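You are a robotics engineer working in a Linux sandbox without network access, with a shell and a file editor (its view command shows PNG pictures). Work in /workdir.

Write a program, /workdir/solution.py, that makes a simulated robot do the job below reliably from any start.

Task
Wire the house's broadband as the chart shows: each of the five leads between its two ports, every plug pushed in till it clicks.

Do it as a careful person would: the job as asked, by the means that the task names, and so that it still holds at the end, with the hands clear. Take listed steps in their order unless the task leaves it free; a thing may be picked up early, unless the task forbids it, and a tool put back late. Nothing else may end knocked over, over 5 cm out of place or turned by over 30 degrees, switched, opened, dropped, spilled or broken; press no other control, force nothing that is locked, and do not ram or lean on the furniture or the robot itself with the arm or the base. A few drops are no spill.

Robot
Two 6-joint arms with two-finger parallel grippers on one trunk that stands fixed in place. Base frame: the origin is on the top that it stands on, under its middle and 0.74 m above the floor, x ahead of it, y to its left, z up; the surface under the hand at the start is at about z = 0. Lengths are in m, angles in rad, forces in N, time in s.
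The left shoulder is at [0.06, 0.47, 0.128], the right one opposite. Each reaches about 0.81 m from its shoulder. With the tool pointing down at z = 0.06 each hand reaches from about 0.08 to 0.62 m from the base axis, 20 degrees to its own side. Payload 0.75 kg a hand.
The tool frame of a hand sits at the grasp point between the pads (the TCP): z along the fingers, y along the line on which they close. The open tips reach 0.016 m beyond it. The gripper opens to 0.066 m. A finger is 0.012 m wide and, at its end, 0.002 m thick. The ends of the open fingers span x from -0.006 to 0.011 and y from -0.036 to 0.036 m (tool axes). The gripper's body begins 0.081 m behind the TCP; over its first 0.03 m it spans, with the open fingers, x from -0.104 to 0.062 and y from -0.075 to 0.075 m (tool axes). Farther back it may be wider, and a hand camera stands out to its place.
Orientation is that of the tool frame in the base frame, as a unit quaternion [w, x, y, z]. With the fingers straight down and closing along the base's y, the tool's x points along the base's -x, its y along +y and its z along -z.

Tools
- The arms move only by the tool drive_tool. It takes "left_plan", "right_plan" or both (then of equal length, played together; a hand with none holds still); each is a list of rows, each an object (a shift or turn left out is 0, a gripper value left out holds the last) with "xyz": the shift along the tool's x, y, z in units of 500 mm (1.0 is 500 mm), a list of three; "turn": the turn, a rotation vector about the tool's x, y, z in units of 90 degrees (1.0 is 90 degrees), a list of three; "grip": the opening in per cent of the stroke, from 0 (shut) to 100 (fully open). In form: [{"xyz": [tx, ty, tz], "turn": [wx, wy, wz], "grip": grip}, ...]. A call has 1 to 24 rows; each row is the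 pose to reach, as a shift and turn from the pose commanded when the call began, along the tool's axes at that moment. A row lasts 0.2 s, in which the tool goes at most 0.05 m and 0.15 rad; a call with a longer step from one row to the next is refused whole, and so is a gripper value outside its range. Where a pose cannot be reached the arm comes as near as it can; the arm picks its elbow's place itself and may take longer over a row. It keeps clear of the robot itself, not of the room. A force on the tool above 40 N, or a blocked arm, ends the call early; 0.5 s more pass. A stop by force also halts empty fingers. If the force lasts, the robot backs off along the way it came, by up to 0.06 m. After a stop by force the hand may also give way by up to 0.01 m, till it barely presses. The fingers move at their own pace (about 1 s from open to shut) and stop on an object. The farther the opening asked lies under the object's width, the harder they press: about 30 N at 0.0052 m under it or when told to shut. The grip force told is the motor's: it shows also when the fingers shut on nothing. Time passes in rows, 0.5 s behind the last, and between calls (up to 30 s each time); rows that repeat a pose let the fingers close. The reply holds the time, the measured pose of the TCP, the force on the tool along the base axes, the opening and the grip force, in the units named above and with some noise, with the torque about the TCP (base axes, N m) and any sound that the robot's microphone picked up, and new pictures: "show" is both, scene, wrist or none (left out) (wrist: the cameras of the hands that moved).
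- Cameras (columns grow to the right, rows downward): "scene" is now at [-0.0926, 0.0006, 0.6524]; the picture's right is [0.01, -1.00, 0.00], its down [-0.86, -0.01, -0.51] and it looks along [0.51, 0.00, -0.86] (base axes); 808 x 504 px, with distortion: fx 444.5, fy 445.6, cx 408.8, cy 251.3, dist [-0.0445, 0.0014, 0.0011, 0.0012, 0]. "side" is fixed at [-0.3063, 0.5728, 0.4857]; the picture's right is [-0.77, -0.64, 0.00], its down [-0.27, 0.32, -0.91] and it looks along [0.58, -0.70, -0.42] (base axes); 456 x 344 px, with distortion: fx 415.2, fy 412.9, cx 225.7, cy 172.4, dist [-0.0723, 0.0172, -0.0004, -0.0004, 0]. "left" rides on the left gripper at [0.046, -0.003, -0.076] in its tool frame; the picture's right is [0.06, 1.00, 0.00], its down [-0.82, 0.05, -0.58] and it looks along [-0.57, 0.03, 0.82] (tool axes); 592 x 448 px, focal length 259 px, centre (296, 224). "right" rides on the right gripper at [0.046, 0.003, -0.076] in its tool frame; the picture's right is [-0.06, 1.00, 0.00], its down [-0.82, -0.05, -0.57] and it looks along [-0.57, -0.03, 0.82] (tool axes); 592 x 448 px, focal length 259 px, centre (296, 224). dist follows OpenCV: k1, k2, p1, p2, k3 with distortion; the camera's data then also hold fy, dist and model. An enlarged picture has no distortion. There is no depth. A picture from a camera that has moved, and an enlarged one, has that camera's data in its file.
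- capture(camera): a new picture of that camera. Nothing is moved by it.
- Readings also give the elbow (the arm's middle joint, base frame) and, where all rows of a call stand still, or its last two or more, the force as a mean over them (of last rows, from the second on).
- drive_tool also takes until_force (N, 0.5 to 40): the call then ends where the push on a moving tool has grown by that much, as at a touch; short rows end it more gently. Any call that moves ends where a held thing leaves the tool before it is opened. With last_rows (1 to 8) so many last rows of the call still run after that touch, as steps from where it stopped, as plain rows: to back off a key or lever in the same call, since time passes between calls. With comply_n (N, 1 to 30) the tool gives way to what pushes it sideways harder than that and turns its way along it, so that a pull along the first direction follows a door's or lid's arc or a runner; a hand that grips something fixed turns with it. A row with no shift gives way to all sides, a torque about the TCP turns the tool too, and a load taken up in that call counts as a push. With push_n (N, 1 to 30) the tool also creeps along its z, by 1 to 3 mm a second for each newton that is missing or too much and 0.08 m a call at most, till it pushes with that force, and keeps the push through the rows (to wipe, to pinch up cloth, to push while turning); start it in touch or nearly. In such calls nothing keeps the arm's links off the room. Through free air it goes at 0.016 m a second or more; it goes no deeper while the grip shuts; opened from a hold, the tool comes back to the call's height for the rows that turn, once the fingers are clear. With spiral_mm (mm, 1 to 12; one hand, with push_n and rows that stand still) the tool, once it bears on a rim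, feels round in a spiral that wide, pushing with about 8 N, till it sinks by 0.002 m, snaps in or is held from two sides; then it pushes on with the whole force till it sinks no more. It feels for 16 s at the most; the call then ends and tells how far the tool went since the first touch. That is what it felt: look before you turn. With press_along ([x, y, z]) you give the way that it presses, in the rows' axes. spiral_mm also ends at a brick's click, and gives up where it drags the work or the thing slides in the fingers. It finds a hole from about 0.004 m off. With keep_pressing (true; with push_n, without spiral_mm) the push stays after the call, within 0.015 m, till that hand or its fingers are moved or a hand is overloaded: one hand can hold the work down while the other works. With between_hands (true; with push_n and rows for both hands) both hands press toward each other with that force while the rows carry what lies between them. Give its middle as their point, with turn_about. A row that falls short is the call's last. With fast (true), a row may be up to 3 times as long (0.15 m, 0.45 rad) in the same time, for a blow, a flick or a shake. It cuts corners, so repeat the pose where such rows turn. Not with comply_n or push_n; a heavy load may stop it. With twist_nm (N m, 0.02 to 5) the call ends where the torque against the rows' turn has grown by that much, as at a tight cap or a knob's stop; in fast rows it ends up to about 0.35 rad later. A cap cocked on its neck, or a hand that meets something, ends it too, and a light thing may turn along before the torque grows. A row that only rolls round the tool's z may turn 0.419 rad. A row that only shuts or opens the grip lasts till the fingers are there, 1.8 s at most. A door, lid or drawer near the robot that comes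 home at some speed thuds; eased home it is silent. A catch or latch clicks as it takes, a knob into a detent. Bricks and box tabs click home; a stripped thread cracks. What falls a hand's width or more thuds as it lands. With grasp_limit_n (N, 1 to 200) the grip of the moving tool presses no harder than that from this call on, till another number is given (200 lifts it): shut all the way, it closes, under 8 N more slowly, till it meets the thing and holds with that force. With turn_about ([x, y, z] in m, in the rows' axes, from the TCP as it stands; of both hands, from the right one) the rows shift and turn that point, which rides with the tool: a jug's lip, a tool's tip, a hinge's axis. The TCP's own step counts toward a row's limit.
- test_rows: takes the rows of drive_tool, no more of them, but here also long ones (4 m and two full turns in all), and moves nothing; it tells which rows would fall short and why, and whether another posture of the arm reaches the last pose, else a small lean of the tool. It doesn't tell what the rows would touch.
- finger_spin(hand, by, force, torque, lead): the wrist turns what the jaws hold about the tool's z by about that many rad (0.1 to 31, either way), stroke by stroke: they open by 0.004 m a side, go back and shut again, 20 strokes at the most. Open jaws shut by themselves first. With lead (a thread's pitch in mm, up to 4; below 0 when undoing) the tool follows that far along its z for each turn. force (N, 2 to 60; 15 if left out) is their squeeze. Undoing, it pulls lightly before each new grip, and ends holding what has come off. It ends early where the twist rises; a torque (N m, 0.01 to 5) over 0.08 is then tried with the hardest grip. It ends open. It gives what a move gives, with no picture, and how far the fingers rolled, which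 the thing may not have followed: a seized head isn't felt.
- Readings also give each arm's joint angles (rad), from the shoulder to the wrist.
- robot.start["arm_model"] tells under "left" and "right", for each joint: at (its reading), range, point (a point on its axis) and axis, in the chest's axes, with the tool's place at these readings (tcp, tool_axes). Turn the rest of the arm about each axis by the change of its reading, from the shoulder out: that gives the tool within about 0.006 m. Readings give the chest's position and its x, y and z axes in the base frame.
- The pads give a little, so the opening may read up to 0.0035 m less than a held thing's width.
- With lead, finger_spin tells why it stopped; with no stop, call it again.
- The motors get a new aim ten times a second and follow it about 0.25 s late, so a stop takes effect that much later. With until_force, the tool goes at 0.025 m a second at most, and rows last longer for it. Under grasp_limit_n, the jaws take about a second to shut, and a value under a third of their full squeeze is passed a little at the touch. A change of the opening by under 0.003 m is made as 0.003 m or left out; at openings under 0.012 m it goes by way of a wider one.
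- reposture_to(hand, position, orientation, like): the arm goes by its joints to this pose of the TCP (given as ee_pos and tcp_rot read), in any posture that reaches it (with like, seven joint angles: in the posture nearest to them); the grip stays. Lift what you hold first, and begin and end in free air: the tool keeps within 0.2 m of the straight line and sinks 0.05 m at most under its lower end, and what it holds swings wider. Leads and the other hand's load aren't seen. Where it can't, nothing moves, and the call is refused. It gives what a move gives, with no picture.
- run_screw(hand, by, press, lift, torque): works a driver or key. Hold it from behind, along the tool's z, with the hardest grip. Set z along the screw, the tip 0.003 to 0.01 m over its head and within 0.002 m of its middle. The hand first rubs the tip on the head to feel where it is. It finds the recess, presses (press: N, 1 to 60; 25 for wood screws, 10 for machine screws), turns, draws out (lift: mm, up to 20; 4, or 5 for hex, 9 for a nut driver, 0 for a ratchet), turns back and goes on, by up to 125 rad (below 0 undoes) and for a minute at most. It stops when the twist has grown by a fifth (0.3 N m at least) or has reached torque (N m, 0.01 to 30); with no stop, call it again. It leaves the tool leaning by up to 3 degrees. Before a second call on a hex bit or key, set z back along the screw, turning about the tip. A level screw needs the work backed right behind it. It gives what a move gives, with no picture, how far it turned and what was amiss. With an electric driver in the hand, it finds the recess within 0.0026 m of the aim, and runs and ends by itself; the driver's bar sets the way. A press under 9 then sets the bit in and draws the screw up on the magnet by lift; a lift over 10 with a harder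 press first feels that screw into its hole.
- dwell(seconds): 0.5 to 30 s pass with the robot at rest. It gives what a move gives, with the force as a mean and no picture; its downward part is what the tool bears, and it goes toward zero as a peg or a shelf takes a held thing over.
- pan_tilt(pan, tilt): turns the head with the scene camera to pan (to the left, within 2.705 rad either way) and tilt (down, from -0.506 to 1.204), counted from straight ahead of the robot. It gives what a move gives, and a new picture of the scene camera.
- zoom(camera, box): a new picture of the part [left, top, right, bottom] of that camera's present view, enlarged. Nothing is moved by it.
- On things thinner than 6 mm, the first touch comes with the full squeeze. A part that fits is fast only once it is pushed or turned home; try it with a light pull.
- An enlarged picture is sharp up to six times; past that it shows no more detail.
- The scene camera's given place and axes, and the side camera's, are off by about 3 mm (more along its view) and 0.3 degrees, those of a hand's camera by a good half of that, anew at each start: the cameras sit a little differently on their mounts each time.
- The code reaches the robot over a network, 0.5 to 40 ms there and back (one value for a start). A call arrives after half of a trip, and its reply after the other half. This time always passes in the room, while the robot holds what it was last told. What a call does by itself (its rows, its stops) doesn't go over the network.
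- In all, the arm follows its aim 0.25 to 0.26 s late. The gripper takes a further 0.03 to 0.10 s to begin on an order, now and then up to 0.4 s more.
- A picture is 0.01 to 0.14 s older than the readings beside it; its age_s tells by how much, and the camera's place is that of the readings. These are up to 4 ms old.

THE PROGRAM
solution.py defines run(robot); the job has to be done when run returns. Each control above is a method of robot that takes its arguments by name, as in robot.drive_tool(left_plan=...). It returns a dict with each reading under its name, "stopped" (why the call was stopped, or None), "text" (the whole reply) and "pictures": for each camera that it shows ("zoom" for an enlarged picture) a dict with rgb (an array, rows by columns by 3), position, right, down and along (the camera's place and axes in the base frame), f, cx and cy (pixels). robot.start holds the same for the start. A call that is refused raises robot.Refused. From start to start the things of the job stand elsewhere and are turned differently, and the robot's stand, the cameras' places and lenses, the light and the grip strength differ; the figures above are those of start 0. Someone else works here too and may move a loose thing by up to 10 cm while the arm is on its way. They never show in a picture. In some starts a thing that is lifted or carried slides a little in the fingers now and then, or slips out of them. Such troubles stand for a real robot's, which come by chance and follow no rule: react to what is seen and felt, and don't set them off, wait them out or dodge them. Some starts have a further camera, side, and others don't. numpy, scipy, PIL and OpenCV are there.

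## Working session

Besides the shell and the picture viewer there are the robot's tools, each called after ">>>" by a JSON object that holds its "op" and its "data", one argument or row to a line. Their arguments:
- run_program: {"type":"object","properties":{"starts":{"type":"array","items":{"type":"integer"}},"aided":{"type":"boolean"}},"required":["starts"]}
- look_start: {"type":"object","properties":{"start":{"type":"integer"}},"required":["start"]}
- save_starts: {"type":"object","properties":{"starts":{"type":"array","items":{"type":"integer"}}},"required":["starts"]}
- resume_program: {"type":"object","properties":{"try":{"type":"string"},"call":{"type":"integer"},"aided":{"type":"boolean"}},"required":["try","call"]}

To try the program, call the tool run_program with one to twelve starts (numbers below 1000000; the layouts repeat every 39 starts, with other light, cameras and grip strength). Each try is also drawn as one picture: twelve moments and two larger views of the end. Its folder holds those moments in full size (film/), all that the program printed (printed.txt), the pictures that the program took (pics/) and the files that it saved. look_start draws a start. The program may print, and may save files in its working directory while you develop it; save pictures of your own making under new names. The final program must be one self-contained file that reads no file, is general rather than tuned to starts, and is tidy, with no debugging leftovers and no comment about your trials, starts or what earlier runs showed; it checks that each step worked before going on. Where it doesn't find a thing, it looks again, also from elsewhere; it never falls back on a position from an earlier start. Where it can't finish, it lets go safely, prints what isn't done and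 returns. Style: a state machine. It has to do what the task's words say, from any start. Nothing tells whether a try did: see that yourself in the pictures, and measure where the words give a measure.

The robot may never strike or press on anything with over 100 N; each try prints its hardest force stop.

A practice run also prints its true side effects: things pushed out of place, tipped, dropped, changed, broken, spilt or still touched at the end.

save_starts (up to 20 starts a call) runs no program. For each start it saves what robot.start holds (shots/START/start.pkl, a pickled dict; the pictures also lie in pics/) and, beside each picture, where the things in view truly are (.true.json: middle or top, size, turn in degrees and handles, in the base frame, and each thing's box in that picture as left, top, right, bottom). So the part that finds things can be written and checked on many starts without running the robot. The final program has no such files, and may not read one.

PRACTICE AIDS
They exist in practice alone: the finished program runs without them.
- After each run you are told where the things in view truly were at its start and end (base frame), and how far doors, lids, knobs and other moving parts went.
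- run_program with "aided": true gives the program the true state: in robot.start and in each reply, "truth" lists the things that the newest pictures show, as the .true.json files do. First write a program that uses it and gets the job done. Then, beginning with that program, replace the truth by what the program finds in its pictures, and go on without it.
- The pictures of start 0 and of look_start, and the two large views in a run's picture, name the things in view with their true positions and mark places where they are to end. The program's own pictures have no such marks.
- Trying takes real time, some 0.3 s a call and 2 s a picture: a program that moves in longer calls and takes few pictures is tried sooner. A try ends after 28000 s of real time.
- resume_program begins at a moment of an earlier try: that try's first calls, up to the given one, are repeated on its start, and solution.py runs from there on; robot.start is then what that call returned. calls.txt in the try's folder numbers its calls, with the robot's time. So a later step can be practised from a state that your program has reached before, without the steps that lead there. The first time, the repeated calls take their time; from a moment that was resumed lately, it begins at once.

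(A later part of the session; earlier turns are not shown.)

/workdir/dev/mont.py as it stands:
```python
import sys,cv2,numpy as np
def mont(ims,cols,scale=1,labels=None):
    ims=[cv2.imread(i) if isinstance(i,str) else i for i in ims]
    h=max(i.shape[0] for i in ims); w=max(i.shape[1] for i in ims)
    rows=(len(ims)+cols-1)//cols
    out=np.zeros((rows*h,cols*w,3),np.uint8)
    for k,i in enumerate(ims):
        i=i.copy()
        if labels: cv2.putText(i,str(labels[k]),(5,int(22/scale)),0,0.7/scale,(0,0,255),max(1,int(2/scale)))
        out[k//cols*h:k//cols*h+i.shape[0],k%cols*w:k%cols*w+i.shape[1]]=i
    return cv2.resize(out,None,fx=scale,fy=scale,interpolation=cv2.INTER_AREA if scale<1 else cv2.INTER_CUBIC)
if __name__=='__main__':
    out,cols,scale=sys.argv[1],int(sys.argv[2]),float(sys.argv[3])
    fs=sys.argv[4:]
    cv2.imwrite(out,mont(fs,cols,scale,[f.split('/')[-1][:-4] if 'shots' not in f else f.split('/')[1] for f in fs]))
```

```bash
cd /workdir && awk '$1>=104 && $1<=124' runs/016_start0/log.txt | sed 's/  */ /g' | cut -c1-250; grep -E "survey | plug " runs/016_start0/log.txt | awk '{print $1,$2,$NF}' | head -24 | tr '\n' ';'
```

```text
 105.0 width 0.0129 
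105.0 state lift 
 106.3 held True 0.992 [-0.9 -0.1 0.7 -0.0 0.7 -0.6] [-0.2 -0.1 0.7 -0.0 0.7 -0.6] s021
106.3 state carry 
 109.5 nudge [-8.7 -5.7 0.0 -9.0 -5.8 0.0] [-2.2 -1.6 -0.0 0.0 -2.4 -0.0] [-0.3 -10.4 7.4 -9.8 -2.6 8.4] [-7.3 0.3 5.1 -14.7 -7.8 8.3] [-3.5 -18.3 2.3 -3.4 -2.2 -0.2] [-1.5 1.7 -4.7 0.3 -0.1 0.2]
 109.5 held True 0.975 [0.1 0.0 -0.0 -0.0 0.4 0.1] [-0.1 -0.1 0.6 -0.1 1.1 -0.5] s022
 109.5 sight 54 1 [-1.1 -0.1 -0.4 -0.0 -0.1 -0.0] [-18.7 1.6 -3.9 0.3 0.2 0.3] s023
109.5 state line_up 
 110.6 nudge [-4.3 -6.1 0.0 0.0 -6.9 -8.5] [0.0 0.0 -0.0 0.0 0.0 -3.8] [-3.5 -18.3 2.3 -3.4 -2.2 -0.2] [-2.9 0.3 -0.8 0.8 1.7 -12.5] [-5.0 -25.0 3.9 -5.0 -12.7 0.5] [-3.6 2.8 -3.9 0.7 0.3 -0.1]
 111.7 nudge [-5.8 -5.5 0.0 -1.4 -13.4 0.0] [0.0 0.0 -0.0 0.0 0.0 0.0] [-5.0 -25.0 3.9 -5.0 -12.7 0.5] [-5.6 -0.3 0.4 -3.5 -16.1 3.2] [-4.6 -29.9 3.0 -2.3 -8.7 -3.9] [-2.4 1.5 -2.9 -0.1 -0.2 -0.1]
 111.7 held True 0.975 [-0.0 0.0 0.0 0.0 -0.0 0.0] [-0.1 -0.0 0.6 -0.1 1.1 -0.5] s024
 111.7 sight 45 1 [-0.0 0.3 0.0 -0.0 -0.0 -0.0] [-13.4 1.8 -2.9 -0.1 -0.2 -0.0] s025
 113.0 nudge [0.0 0.0 0.0 -20.8 -12.0 7.8] [0.0 0.0 -0.0 0.0 0.0 10.2] [-4.6 -29.9 3.0 -2.3 -8.7 -3.9] [-1.6 0.1 0.2 -12.0 -18.3 9.3] [-4.0 -29.6 1.7 -7.9 -2.2 3.1] [-0.2 -1.0 -1.0 -0.9 -1.1 -0.3]
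 113.9 nudge [-4.1 0.0 0.0 -6.5 -2.4 -5.6] [-0.7 0.0 -0.0 0.0 0.0 -4.2] [-4.0 -29.6 1.7 -7.9 -2.2 3.1] [-4.4 -0.3 0.8 -8.4 -0.5 -2.7] [-3.5 -29.5 1.0 -9.8 -3.7 -1.9] [-0.4 0.9 -0.6 -0.7 -1.3 -0.3]
 114.8 nudge [-5.2 0.0 0.0 0.0 -11.6 -7.1] [0.0 0.0 -0.0 0.0 0.0 0.0] [-3.5 -29.5 1.0 -9.8 -3.7 -1.9] [-4.6 0.3 -0.8 -5.6 -6.5 -5.3] [-5.0 -31.3 5.1 -4.6 -12.0 -1.6] [-0.4 0.8 0.5 -0.6 -1.7 -0.7]
 115.8 nudge [-6.1 0.0 0.0 8.5 -11.1 -6.7] [0.0 0.0 -0.0 5.7 0.0 0.0] [-5.0 -31.3 5.1 -4.6 -12.0 -1.6] [-7.1 -0.0 -0.4 12.6 -13.7 -11.6] [-3.3 -30.1 3.6 -2.9 -7.0 2.3] [-0.6 -0.3 -0.2 -1.3 -1.3 -1.0]
 116.8 nudge [0.0 0.0 0.0 0.0 0.0 4.3] [0.0 0.0 -0.0 -0.0 0.0 2.4] [-3.3 -30.1 3.6 -2.9 -7.0 2.3] [0.1 -0.0 0.2 -0.1 -0.1 0.2] [-3.5 -30.0 3.1 -2.7 -6.7 8.7] [-0.7 -0.3 -0.3 -1.3 -1.3 -1.0]
 117.7 nudge [0.0 0.0 0.0 0.0 0.0 4.3] [0.0 0.0 -0.0 -0.0 -0.0 0.0] [-3.5 -30.0 3.1 -2.7 -6.7 8.7] [0.0 0.3 -0.7 0.2 -1.2 10.5] [-3.5 -30.7 4.7 -3.2 -6.4 3.0] [-0.6 -0.5 -0.2 -1.7 -1.3 -0.5]
 118.6 nudge [-1.8 0.0 0.0 0.0 0.0 -9.4] [0.0 0.0 -0.0 -0.0 -0.0 -1.5] [-3.5 -30.7 4.7 -3.2 -6.4 3.0] [-1.9 -0.5 1.0 -0.1 -0.6 0.5] [-3.5 -29.6 2.7 -3.0 -5.3 -8.9] [0.1 0.4 -0.2 -1.7 -1.3 -0.4]
 118.6 held True 0.992 [0.3 0.0 -0.1 -0.1 -0.2 0.1] [0.2 -0.0 0.5 -0.1 0.9 -0.4] s026
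 118.6 sight 23 1 [0.1 -0.3 0.1 0.0 0.0 0.0] [-0.8 0.1 -0.4 -1.8 -1.5 -0.3] s027
 118.6 before [-0.8 0.1 -0.4 -1.8 -1.5 -0.3] 
118.6 state enter 
 119.9 nudge [-2.8 0.0 0.0 0.0 -3.1 -16.1] [0.0 0.0 -0.0 -0.0 -1.7 0.0] [-3.5 -29.6 2.7 -3.0 -5.3 -8.9] [-3.0 -0.1 4.8 -0.3 -7.6 -18.9] [-3.3 -29.3 -3.0 -2.4 -0.9 -7.3] [-1.1 0.3 -1.8 -1.4 -1.5 -1.2]
 119.9 enter [0.4 0.3 -1.8 -1.4 -1.5 -1.2] [ 4.2 -7.8 -1. ] 
 121.1 nudge [0.0 0.0 0.0 -12.9 -3.1 9.0] [0.0 0.0 -0.0 -9.4 0.0 5.9] [-3.3 -29.3 -3.0 -2.4 -0.9 -7.3] [1.7 0.5 -1.6 -12.0 1.5 3.6] [-4.6 -30.3 0.3 -12.8 -7.0 4.5] [-1.7 0.2 0.0 -1.2 -2.1 -1.3]
 121.1 enter [1.8 0.2 0.0 -1.2 -2.1 -1.3] [ 0.7 -3.6 -0.9] 
 122.0 nudge [-2.6 0.0 0.0 0.0 -4.2 2.9] [0.0 0.0 -0.0 0.0 0.0 0.0] [-4.6 -30.3 0.3 -12.8 -7.0 4.5] [0.1 -0.0 0.1 -2.0 -1.6 6.4] [-7.4 -30.3 0.2 -10.8 -10.0 1.7] [-2.5 0.1 0.3 -1.4 -2.2 -1.1]
 122.0 enter [2.0 0.1 0.3 -1.4 -2.2 -1.1] [ 0. -1.9 -1.8] 
 122.0 press 3 -0.041 
 123.8 try 3 [0.5 1.6 6.7 -0.3 -0.2 -0.8] [-7.6 6.4 0. ] 
 123.8 press 5 -0.0571 
25.0 state survey;25.0 survey s005;31.7 plug s006;33.9 plug s007;67.3 state survey;67.3 survey s015;74.1 plug s016;76.8 plug s017;80.4 trouble plug;88.7 state survey;88.7 survey s018;96.5 plug s019;101.2 plug s020;186.9 trouble 2;198.9 state survey;198.9 survey s046;206.0 plug s047;209.1 plug s048;212.7 trouble plug;221.2 state survey;221.2 survey s049;228.3 plug s050;230.5 plug s051;270.6 state survey;
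```

```bash
cd /workdir/runs/016_start0 && python3 ../../dev/mont.py ../../dev/v/m.png 2 0.8 $(ls *survey.jpg | sed -n '2p;5p;6p;9p;11p;14p')
```

```text
(no output)
```

View /workdir/dev/v/m.png

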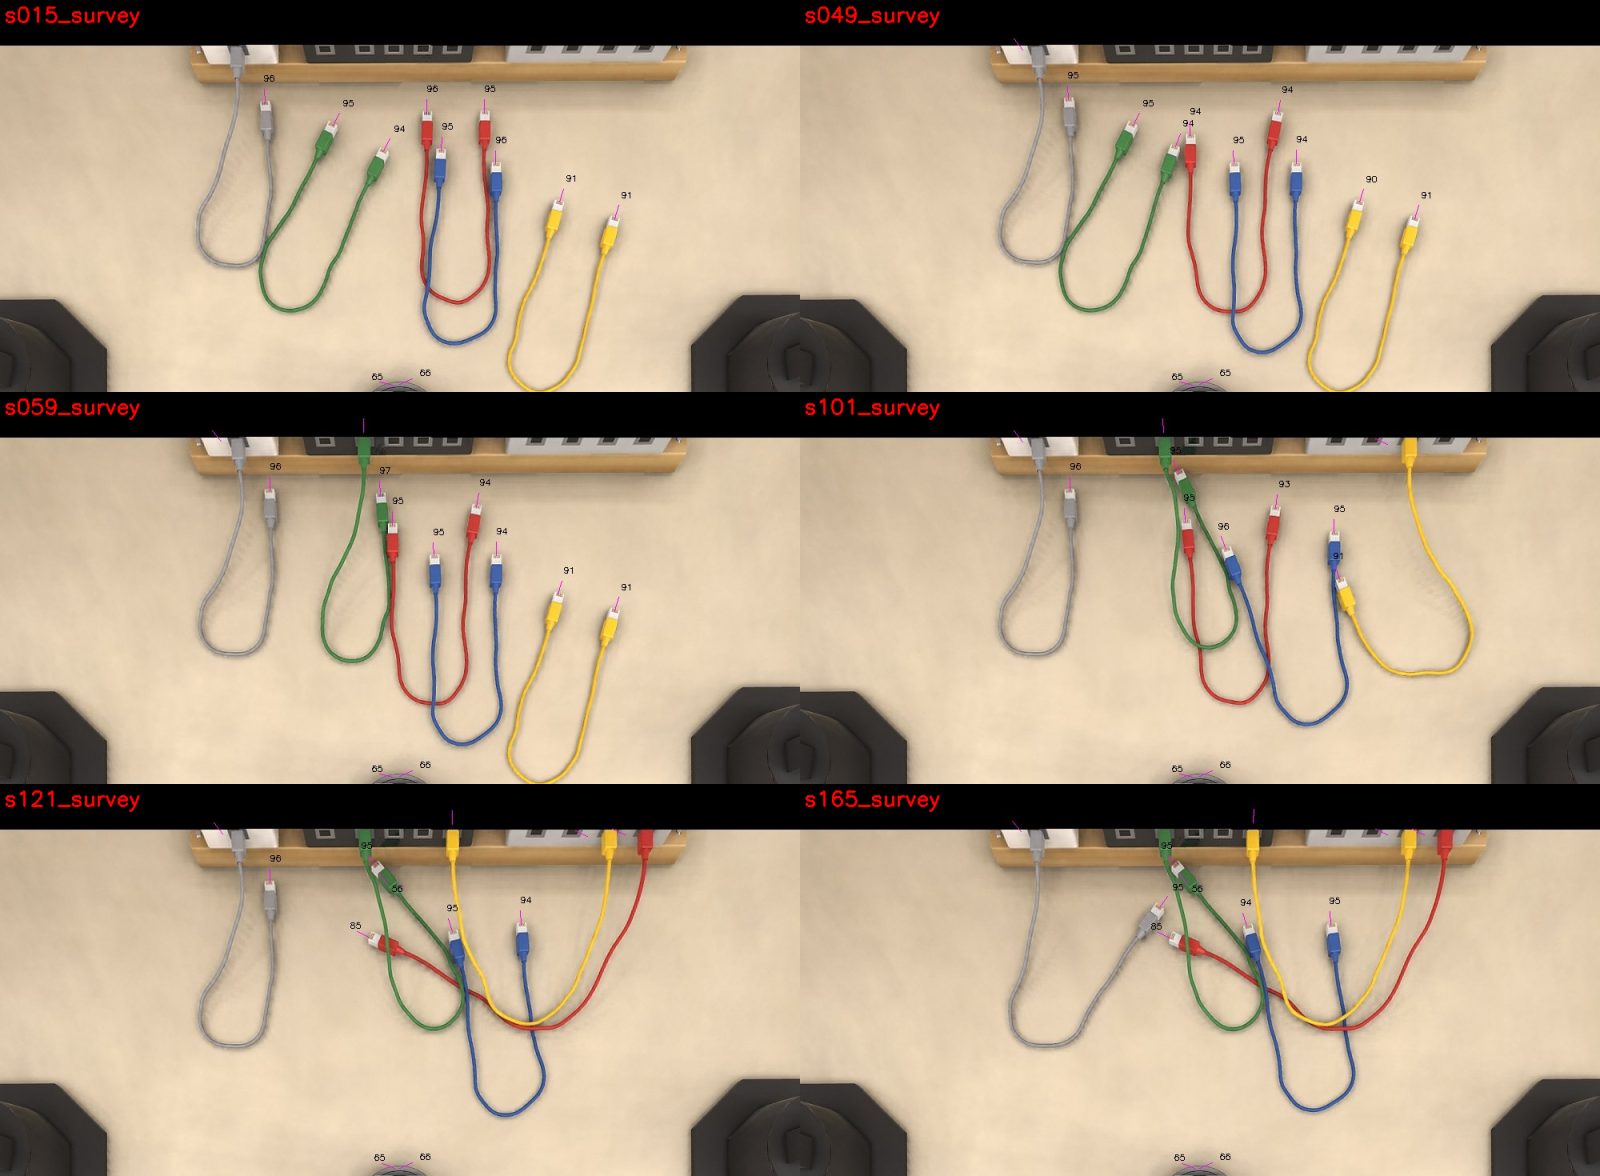

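```bash
cd /workdir; ls; wc -l src/*.py dev/*; cat src/a_geom.py src/e_arm.py
```

```text
dev
pics
runs
shots
solution.py
src
start0
    200 src/a_geom.py
     96 src/b_board.py
    173 src/c_plug.py
     66 src/d_chart.py
     94 src/d_survey.py
    277 src/e_arm.py
    377 src/f_job.py
     29 dev/an1.py
     21 dev/an2.py
     19 dev/an3.py
     10 dev/an4.py
     13 dev/an5.py
     12 dev/build.py
   1443 dev/cal.pkl
     15 dev/cam.py
     15 dev/cl.py
     21 dev/col.py
     12 dev/d1.py
     37 dev/fing.py
     39 dev/geo1.py
     23 dev/geo2.py
     58 dev/geo3.py
     71 dev/geo4.py
     22 dev/kin.py
      2 dev/lg.sh
     29 dev/lib0.py
     15 dev/mont.py
     41 dev/t1.py
     45 dev/t2.py
     13 dev/t3.py
     19 dev/t4.py
      9 dev/tb.py
     12 dev/tc.py
     26 dev/tf.py
     29 dev/th.py
     38 dev/tr.py
     21 dev/ts.py
      0 dev/v
     31 dev/vis.py
    100 dev/x0.py
   3573 total
import itertools
from dataclasses import dataclass

import cv2
import numpy as np
from scipy import ndimage
from scipy.optimize import linear_sum_assignment
from scipy.spatial.transform import Rotation

MM = 0.001
DEG = np.pi / 180


# ------------------------------------------------------------------ geometry

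def rot(vector):
    return Rotation.from_rotvec(vector).as_matrix()


def rotvec(matrix):
    return Rotation.from_matrix(matrix).as_rotvec()


def pose(position=(0, 0, 0), turn=(0, 0, 0)):
    """A 4 x 4 pose from a position and a rotation vector or matrix."""
    T = np.eye(4)
    T[:3, :3] = turn if np.ndim(turn) == 2 else rot(turn)
    T[:3, 3] = position
    return T


def flat_pose(x, y, z, yaw):
    return pose((x, y, z), (0, 0, yaw))


def inv(T):
    return pose(-T[:3, :3].T @ T[:3, 3], T[:3, :3].T)


def move(T, points):
    return np.asarray(points) @ T[:3, :3].T + T[:3, 3]


def difference(A, B):
    """Shift and turn that take pose A to pose B, along the axes of A."""
    D = inv(A) @ B
    return np.r_[D[:3, 3], rotvec(D[:3, :3])]


def stepped(T, step):
    return T @ pose(step[:3], step[3:])


def spread_at(T, spread):
    """The covariance of a small step in one frame, given its spreads in a frame that lies at T in it."""
    R = T[:3, :3]
    A = np.block([[R, np.cross(T[:3, 3], R.T).T], [np.zeros((3, 3)), R]]) * spread
    return A @ A.T


def yaw_of(T):
    return np.arctan2(T[1, 0], T[0, 0])


def wrap(angle):
    return (angle + np.pi) % (2 * np.pi) - np.pi


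def unit(v):
    return v / np.maximum(np.linalg.norm(v, axis=-1, keepdims=True), 1e-12)


def norm(v):
    return np.linalg.norm(v, axis=-1)


def grid(*axes):
    return np.stack(np.meshgrid(*axes, indexing="ij"), -1).reshape(-1, len(axes))


def blur(image, sigma):
    return cv2.GaussianBlur(np.asarray(image, np.float32), (0, 0), sigma)


def logs(rgb):
    return np.log(np.asarray(rgb, np.float32) + 5)


class View:
    """A picture without distortion, and the pose that is read for its camera."""

    def __init__(self, picture):
        self.rgb = np.asarray(picture["rgb"], np.float32)[..., :3]
        self.height, self.width = self.rgb.shape[:2]
        self.f = float(picture["f"])
        self.centre = np.array([picture["cx"], picture["cy"]], float) - 0.5
        axes = np.array([picture["right"], picture["down"], picture["along"]], float).T
        self.T = pose(picture["position"], rot(rotvec(axes)))

    def pixels(self, points):
        """Where points, given in the camera's frame, fall in the picture."""
        return self.f * points[..., :2] / np.maximum(points[..., 2:], 1e-3) + self.centre

    def inside(self, pixels, margin=1):
        u, v = pixels[..., 0], pixels[..., 1]
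        return (u >= margin) & (u <= self.width - 1 - margin) & (v >= margin) & (v <= self.height - 1 - margin)


def sample(image, pixels):
    """Bilinear samples of an image at an array of (column, row) places."""
    flat = np.asarray(pixels, np.float32).reshape(-1, 2)
    padded = np.zeros((-(-len(flat) // 1024) * 1024, 2), np.float32)
    padded[:len(flat)] = flat
    out = cv2.remap(image, padded.reshape(-1, 1024, 2), None, cv2.INTER_LINEAR, borderMode=cv2.BORDER_REPLICATE)
    return out.reshape((-1,) + image.shape[2:])[:len(flat)].reshape(pixels.shape[:-1] + image.shape[2:])


# -------------------------------------------------------------- edge fitting

class Edges:
    """Points on a model's edges: place, direction, the side that counts as outward, the step in
    brightness expected that way (0: any change of colour), how far to search at most, and a tag."""

    def __init__(self):
        self.parts = []

    def line(self, start, end, outward, count, step=0, reach=1.0, tag=0):
        start, end = np.array(start, float), np.array(end, float)
        places = start + (end - start) * ((np.arange(count) + 0.5) / count)[:, None]
        self.parts.append(np.c_[places, np.tile(np.r_[unit(end - start), outward, step, reach, tag], (count, 1))])

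    def table(self):
        return np.vstack(self.parts) if self.parts else np.zeros((0, 12))


def find_edges(view, T, table, reach, hidden=None):
    """Looks across each model edge for the picture's edge. Gives the image normals, the places found,
    which points could be looked at and which of them showed an edge."""
    points = move(T, table[:, :3])
    pixels = view.pixels(points)
    along = unit(view.pixels(move(T, table[:, :3] + 1e-4 * table[:, 3:6])) - pixels)
    normal = along[:, ::-1] * [1, -1]
    outward = view.pixels(move(T, table[:, :3] + 1e-4 * table[:, 6:9])) - pixels
    normal *= np.where((normal * outward).sum(1) < 0, -1, 1)[:, None]
    limit = np.maximum(np.minimum(reach, table[:, 10]) * view.f / points[:, 2].clip(0.02), 1.6)
    half = int(min(limit.max(), 40)) + 3
    offsets = np.arange(-half, half + 1.0)
    lines = pixels[:, None] + offsets[:, None] * normal[:, None]
    profile = sum(sample(view.rgb, lines + k * along[:, None]) for k in (-1.2, 0, 1.2)) / 3
    slope = ndimage.gaussian_filter1d(profile, 0.8, axis=1, order=1)
    strength = np.where(table[:, 9:10] == 0, norm(slope) / np.sqrt(3), slope.mean(2) * table[:, 9:10])
    peak = np.zeros(strength.shape, bool)
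    peak[:, 1:-1] = (strength[:, 1:-1] >= strength[:, :-2]) & (strength[:, 1:-1] > strength[:, 2:])
    peak &= (np.abs(offsets) <= limit[:, None]) & (strength > 1.5)
    merit = np.where(peak, np.sqrt(strength.clip(0)) * np.exp(-0.7 * (offsets / limit[:, None]) ** 2), 0)
    best = merit.argmax(1).clip(1, len(offsets) - 2)
    rows = np.arange(len(table))
    a, b, c = (strength[rows, best + k] for k in (-1, 0, 1))
    shift = offsets[best] + (0.5 * (a - c) / np.minimum(a - 2 * b + c, -1e-6)).clip(-1, 1)
    visible = view.inside(pixels, 3) & (points[:, 2] > 0.02)
    if hidden is not None:
        visible &= sample(hidden, pixels) < 0.5
    return normal, pixels + shift[:, None] * normal, visible, visible & (merit[rows, best] > 0)


class Fit:
    """A model's pose in the camera's frame, and how well the picture bears it out."""

    def __init__(self, T, table, visible, agree, information):
        self.T, self.table, self.visible, self.agree, self.information = T, table, visible, agree, information

    def share(self, *tags):
        """The share of the visible edge points, of these tags or of all, that lie on edges."""
        chosen = self.visible & (np.isin(self.table[:, 11], tags) if tags else True)
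        return (self.agree & chosen).sum() / max(chosen.sum(), 6)

    def count(self, *tags):
        return int((self.agree & np.isin(self.table[:, 11], tags)).sum())


def fit_edges(view, T, model, prior, reaches, hidden=None):
    """Moves the pose T (model to camera) till the edges of model(T) lie on the picture's.
    prior is (pose, spread or covariance of its six coordinates); reaches are search widths in m."""
    mean, spread = prior
    belief = np.linalg.inv(spread) if np.ndim(spread) == 2 else np.diag(1 / np.square(spread))
    for reach in reaches:
        table = model(T)
        normal, found, visible, seen = find_edges(view, T, table, reach, hidden)
        tolerance = max(0.4 * reach * view.f / max(T[2, 3], 0.03), 0.7)
        for _ in range(4):
            points = move(T, table[:, :3])
            error = ((found - view.pixels(points)) * normal).sum(1)
            pull = np.c_[normal, -(normal * points[:, :2]).sum(1) / points[:, 2]] * view.f / points[:, 2:]
            pull = pull @ T[:3, :3]
            J = np.c_[pull, np.cross(table[:, :3], pull)]
            weight = seen / (1 + (error / tolerance) ** 2) ** 2 / (2 * tolerance) ** 2
            information = J.T @ (J * weight[:, None])
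            T = stepped(T, np.linalg.solve(information + belief, J.T @ (weight * error) + belief @ difference(T, mean)))
    error = ((found - view.pixels(move(T, table[:, :3]))) * normal).sum(1)
    return Fit(T, table, visible, seen & (np.abs(error) < 1.5 * tolerance), information)


# ------------------------------------------------------------------- the arms

JOINTS = [0, 1, 3, 4, 5, 6]                                   # the six that move, of the seven that are read
STIFFNESS = np.array([43, 330, 330, 55, 140, 9])              # N m / rad
FRICTION = np.array([[-2.5, -12, -10, -4, -5, -4],            # how far a joint's aim leads it as it turns back,
                     [2.5, 8, 7, 4, 5, 4]]) * 1e-3            # and as it turns on (rad)
WAIST_LEAD = 0.142                                            # the waist's aim can't stay farther ahead of it (rad)
OPEN = 0.066
FINGER_TIP = np.array([[8.5, 0, 16], [-1.5, 0, 16]]) * MM     # the corners of a finger's end, tool frame


class Trouble(Exception):
    """A step did not work."""


def tool_turn(lean):
    """The tool's axes with the fingers down and leaning forward by this angle."""
    return rot((0, -lean, 0)) @ np.diag([-1.0, 1.0, -1.0])


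def above(T, height):
    return pose((0, 0, height)) @ T


def finger_edges(width):
    """The outline of the fingers' ends, as the hand's camera sees it."""
    edges, y = Edges(), width / 2 / MM + 0.15
    for s in (-1, 1):
        scale = np.array([1, s, 1]) * MM
        edges.line(scale * [7.5, y, 16], scale * [-0.5, y, 16], (0, -s, 0), 10, 1)
        edges.line(scale * [-1.8, y, 14], scale * [-5.25, y, -6], (-1, 0, 0), 12, 1)
        edges.line(scale * [8.7, y + 3.6, 14], scale * [10.1, y + 14.8, 0], (1, 0, 0), 12, 1)
    return edges.table()


class Chain:
    """The kinematics of an arm."""

    def __init__(self, model, chest):
        self.at = np.array(model["at"])[JOINTS]
        self.limits = np.array(model["range"])[JOINTS]
        self.points = move(chest, np.array(model["point"])[JOINTS])
        self.axes = unit(np.array(model["axis"])[JOINTS]) @ chest[:3, :3].T
        self.tool = chest @ pose(model["tcp"], rotvec(np.array(model["tool_axes"]).T))
        self.wrist = move(inv(self.tool), self.points[4])
        self.span = norm(np.diff(self.points[[1, 2, 4]], axis=0)).sum()

    def forward(self, q):
        """The tool's pose and its Jacobian, in the base's axes."""
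        T, axes, points = np.eye(4), [], []
        for turn, axis, point in zip(rot(self.axes * (q - self.at)[:, None]), self.axes, self.points):
            axes.append(T[:3, :3] @ axis)
            points.append(move(T, point))
            T = T @ pose(point - turn @ point, turn)
        T = T @ self.tool
        return T, np.c_[np.cross(axes, T[:3, 3] - np.array(points)), axes].T

    def inverse(self, T, q):
        """The joint angles for a pose, found from q on, or None."""
        for _ in range(40):
            now, J = self.forward(q)
            error = np.r_[T[:3, 3] - now[:3, 3], rotvec(T[:3, :3] @ now[:3, :3].T)]
            if norm(error) < 1e-5:
                return q
            step = np.linalg.solve(J.T @ J + 1e-4 * np.eye(6), J.T @ error)
            q = (q + step * min(1, 0.4 / norm(step))).clip(*self.limits.T)
        return None

    def ease(self, T):
        """From 0 to 1: how far a pose lies from a stretched arm, a straight wrist, the joints' ends and the mast."""
        wrist = move(T, self.wrist)
        stretch = (self.span - norm(wrist - self.points[1]) - 0.006) / 0.03
        mast = (norm(wrist[:2] - [-0.06, 0]) - 0.15) / 0.04
        if min(stretch, mast) <= 0:
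            return 0.0
        q = self.inverse(T, self.at)
        if q is None:
            return 0.0
        ends = (np.abs(q[:, None] - self.limits).min() - 0.08) / 0.2
        return float(np.clip(min(stretch, mast, ends, (q[4] - 0.08) / 0.3), 0, 1))


class Arm:
    """One arm. Poses passed in and out are true ones: the readings, corrected by what the hand's camera has seen."""

    def __init__(self, robot, side):
        self.robot, self.side = robot, side
        self.sign = 1 if side == "left" else -1
        start = robot.start
        self.chain = Chain(start["arm_model"][side], pose(start["chest position"], np.array(start["chest axes"]).T))
        self.offset, self.twist, self.clicked = np.zeros(3), np.eye(3), False
        self.note(start)
        self.aim, self.aim_lost = self.read, True
        self.friction, self.unloaded = FRICTION.copy(), np.zeros(6)
        self.wide = View(start["pictures"][side])
        self.mount = self.camera = inv(self.read) @ self.wide.T
        self.white = None

    def note(self, reply):
        side = self.side
        w, x, y, z = reply[side + "_tcp_rot"]
        self.reply = reply
        self.clicked |= any(line.startswith("heard") and "snap" in line for line in reply["text"].splitlines())
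        self.read = pose(reply[side + "_ee_pos"], Rotation.from_quat([x, y, z, w]).as_matrix())
        self.force = np.array(reply[side + "_wrist_force"], float)
        self.width = reply[side + "_gripper_width"]
        self.q = np.array(reply[side + "_joint angles"])[JOINTS]
        q = self.chain.inverse(self.read, self.q)
        if q is not None and norm(q - self.q) < 0.004:
            self.q = (q + self.q) / 2

    def true(self, T):
        return pose(T[:3, 3] + self.offset, T[:3, :3] @ self.twist)

    def as_read(self, T):
        return pose(T[:3, 3] - self.offset, T[:3, :3] @ self.twist.T)

    @property
    def tool(self):
        return self.true(self.read)

    def correct(self, view, truly):
        """Takes note that the camera truly was at this pose when it took the picture."""
        read, tool = self.as_read(view.T @ inv(self.camera)), truly @ inv(self.camera)
        self.offset, self.twist = tool[:3, 3] - read[:3, 3], rot(rotvec(read[:3, :3].T @ tool[:3, :3]))

    def ease(self, *poses):
        return min(self.chain.ease(self.as_read(T)) for T in poses)

    def drive(self, aims, opening=None, **options):
        """Sends the motors through these aims (as read), a row each. Tells why it was stopped, if it was."""
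        for first in range(0, len(aims), 24):
            part = aims[first:first + 24]
            rows = []
            for aim in part:
                step = difference(self.aim, aim)
                rows.append({"xyz": (step[:3] / 0.5).tolist(), "turn": (step[3:] / (np.pi / 2)).tolist()})
                if opening is not None:
                    rows[-1]["grip"] = float(np.clip(100 * opening / OPEN, 0, 100))
            self.note(self.robot.drive_tool(**{self.side + "_plan": rows}, **options))
            stopped = self.reply["stopped"]
            if stopped:
                way = [stepped(a, t * difference(a, b)) for a, b in zip([self.aim] + part, part)
                       for t in np.linspace(0, 1, 21)]
                self.aim = self.read if "now the measured one" in stopped else min(
                    way, key=lambda T: norm(difference(T, self.read) * [1, 1, 1, 0.1, 0.1, 0.1]))
                self.aim_lost = True
                trace("stopped", stopped)
                return stopped
            self.aim = part[-1]
        return None

    def line(self, start, end, pace):
        step = difference(start, end)
        rows = int(max(1, np.ceil(norm(step[:3]) / pace), np.ceil(norm(step[3:]) / min(0.13, 6 * pace))))
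        return [stepped(start, step * k / rows) for k in range(1, rows + 1)]

    def go(self, *targets, pace=0.035, opening=None, **options):
        """Moves in straight lines through the targets."""
        aims = [self.aim]
        for target in targets:
            aims += self.line(aims[-1], self.as_read(target), pace)
        self.friction = FRICTION.copy()
        return self.drive(aims[1:] + aims[-1:], opening, **options)

    def grip(self, opening):
        self.drive([self.aim], opening)

    def jacobian(self, held):
        """How a frame held in the tool moves, along its own axes, with each joint."""
        J, here = self.chain.forward(self.q)[1], self.tool @ held
        lever = here[:3, 3] - self.tool[:3, 3]
        return np.r_[here[:3, :3].T @ (J[:3] + np.cross(J[3:].T, lever).T), here[:3, :3].T @ J[3:]]

    def lead(self):
        """How far the joints' aims lie beyond the joints."""
        aim = self.chain.inverse(self.chain.forward(self.q)[0] @ inv(self.read) @ self.aim, self.q)
        return np.zeros(6) if aim is None else aim - self.q

    def drive_lead(self, lead, pace=0.015, hold=1, **options):
        """Puts the joints' aims this far beyond where the joints are."""
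        start, onto_reading = self.lead(), self.read @ inv(self.chain.forward(self.q)[0])
        rows = int(np.abs(lead - start).max() / pace) + 1
        aims = [onto_reading @ self.chain.forward(self.q + part)[0] for part in np.linspace(start, lead, rows + 1)[1:]]
        return self.drive(aims + aims[-1:] * hold, **options)

    def nudge(self, held, target, allowance, **options):
        """One move against the joints' friction that brings a frame held in the tool toward the target.
        allowance is the error that matters along and about each of that frame's axes."""
        allowance = np.array(allowance, float)
        J, wanted = self.jacobian(held) / allowance[:, None], difference(self.tool @ held, target) / allowance
        q, lead, choices = self.q, self.lead(), []
        for moving in itertools.product((False, True), repeat=6):
            used, turn = J[:, list(moving)], np.zeros(6)
            turn[list(moving)] = np.linalg.solve(used.T @ used + 600 * np.eye(sum(moving)), used.T @ wanted)
            slack = np.where(turn > 0, (self.friction[1] - lead).clip(min=0), (self.friction[0] - lead).clip(max=0)) * moving
            doubt = (1e-3 + 0.25 * np.abs(slack)) * moving
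            choices.append((norm(J @ turn - wanted) ** 2 + norm(norm(J.T) * doubt) ** 2, turn, slack))
        _, turn, slack = min(choices, key=lambda choice: choice[0])
        stopped = self.drive_lead(lead + turn + slack, **options)
        trace("nudge", turn, slack, lead, self.q - q, self.lead(), difference(target, self.tool @ held))
        if not stopped:
            lead = self.lead()
            for j in np.flatnonzero((self.q - q) * np.sign(turn) > 1.2e-3):
                way = int(turn[j] > 0)
                self.friction[:, j] += (lead[j] - self.friction[way, j]) * np.where(np.arange(2) == way, 1, 0.5)
        return stopped

    def settle(self, held, target, allowance, tries):
        """Nudges till the held frame is within the allowance of the target; tells whether it got there."""
        for left in range(tries, -1, -1):
            if (np.abs(difference(self.tool @ held, target)) <= allowance).all():
                return True
            if left == 0 or self.nudge(held, target, allowance):
                return False

    def press(self, held, target, force):
        """Leads the joints so that a held frame keeps in line with the target and pushes along its x with this force.
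        The waist can keep up only so much, so a harder push is a brief one."""
        J = self.jacobian(held)
        error = difference(self.tool @ held, target)
        damped = np.linalg.solve(J.T @ J + 1e-5 * np.eye(6), J.T)
        lead = self.unloaded + damped @ (error * [0, 1, 1, 1, 1, 1]) + J[0] * force / STIFFNESS
        self.unloaded = self.unloaded + damped @ (error * [0, 0, 0, 0.5, 0.5, 0.5])
        trace("press", force, lead[0])
        if abs(lead[0]) < WAIST_LEAD:
            return self.drive_lead(lead)
        return self.drive_lead(lead, 0.075, hold=3) or self.relax()

    def relax(self):
        """Takes the push off."""
        return self.drive_lead(FRICTION.mean(0), 0.03)

    def park(self):
        """Goes up and aside, out of the head camera's view of the table."""
        place = pose((0.24, self.sign * 0.45, 0.22), tool_turn(0))
        self.go(above(self.tool, max(0.13 - self.tool[2, 3], 0)), place)
        self.grip(OPEN)
        self.regain_aim()

    def regain_aim(self):
        """After a stop the commanded pose is only roughly known; this commands a known one. For free air only."""
        if self.aim_lost:
            self.aim, self.aim_lost = self.read, False
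            self.note(self.robot.reposture_to(
                hand=self.side, position=self.read[:3, 3].tolist(), like=list(self.reply[self.side + "_joint angles"]),
                orientation=np.roll(Rotation.from_matrix(self.read[:3, :3]).as_quat(), 1).tolist()))
            trace("regained", difference(self.aim, self.read))

    def look(self, at, zoom):
        """A picture of the hand's camera, enlarged about a point, with the mask of what the fingers hide."""
        size = np.array([self.wide.width, self.wide.height])
        half = size / (2 * zoom)
        middle = self.wide.pixels(move(inv(self.tool @ self.camera), at)).clip(half, size - half)
        box = np.r_[middle - half, middle + half].round().astype(int).tolist()
        view = View(self.robot.zoom(camera=self.side, box=box)["pictures"]["zoom"])
        view.T = self.true(view.T @ inv(self.mount)) @ self.camera
        hidden = np.zeros((view.height, view.width), np.uint8)
        inner = max(self.width, 0.014) / 2 / MM - 0.3
        finger = np.array([[9, inner, 16.3], [-1.8, inner, 16.3], [-16.5, inner, -70], [-16.5, inner + 200, -70],
                           [15, inner + 47, -40]]) * MM
        for s in (-1, 1):
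            corners = view.pixels(move(inv(self.camera), finger * [1, s, 1]))
            cv2.fillPoly(hidden, [corners.round().astype(np.int32)], 1)
        return view, hidden.astype(np.float32)

    def find_fingers(self):
        """Finds how the camera sits on the hand, from where it sees the open fingers; tells whether it could."""
        view, _ = self.look(move(self.tool, FINGER_TIP[1]), 1.8)
        table, given = finger_edges(self.width), inv(self.mount)
        fit = fit_edges(view, given, lambda _: table, (given, np.full(6, 0.003)), np.array([7, 5, 3, 2, 1.5, 1]) * MM)
        trace("fingers", self.side, fit.share(), difference(given, fit.T), view=view, fits=[fit])
        if fit.share() > 0.75:
            self.camera = inv(fit.T)
        return fit.share() > 0.75wc: dev/v: Is a directory
```

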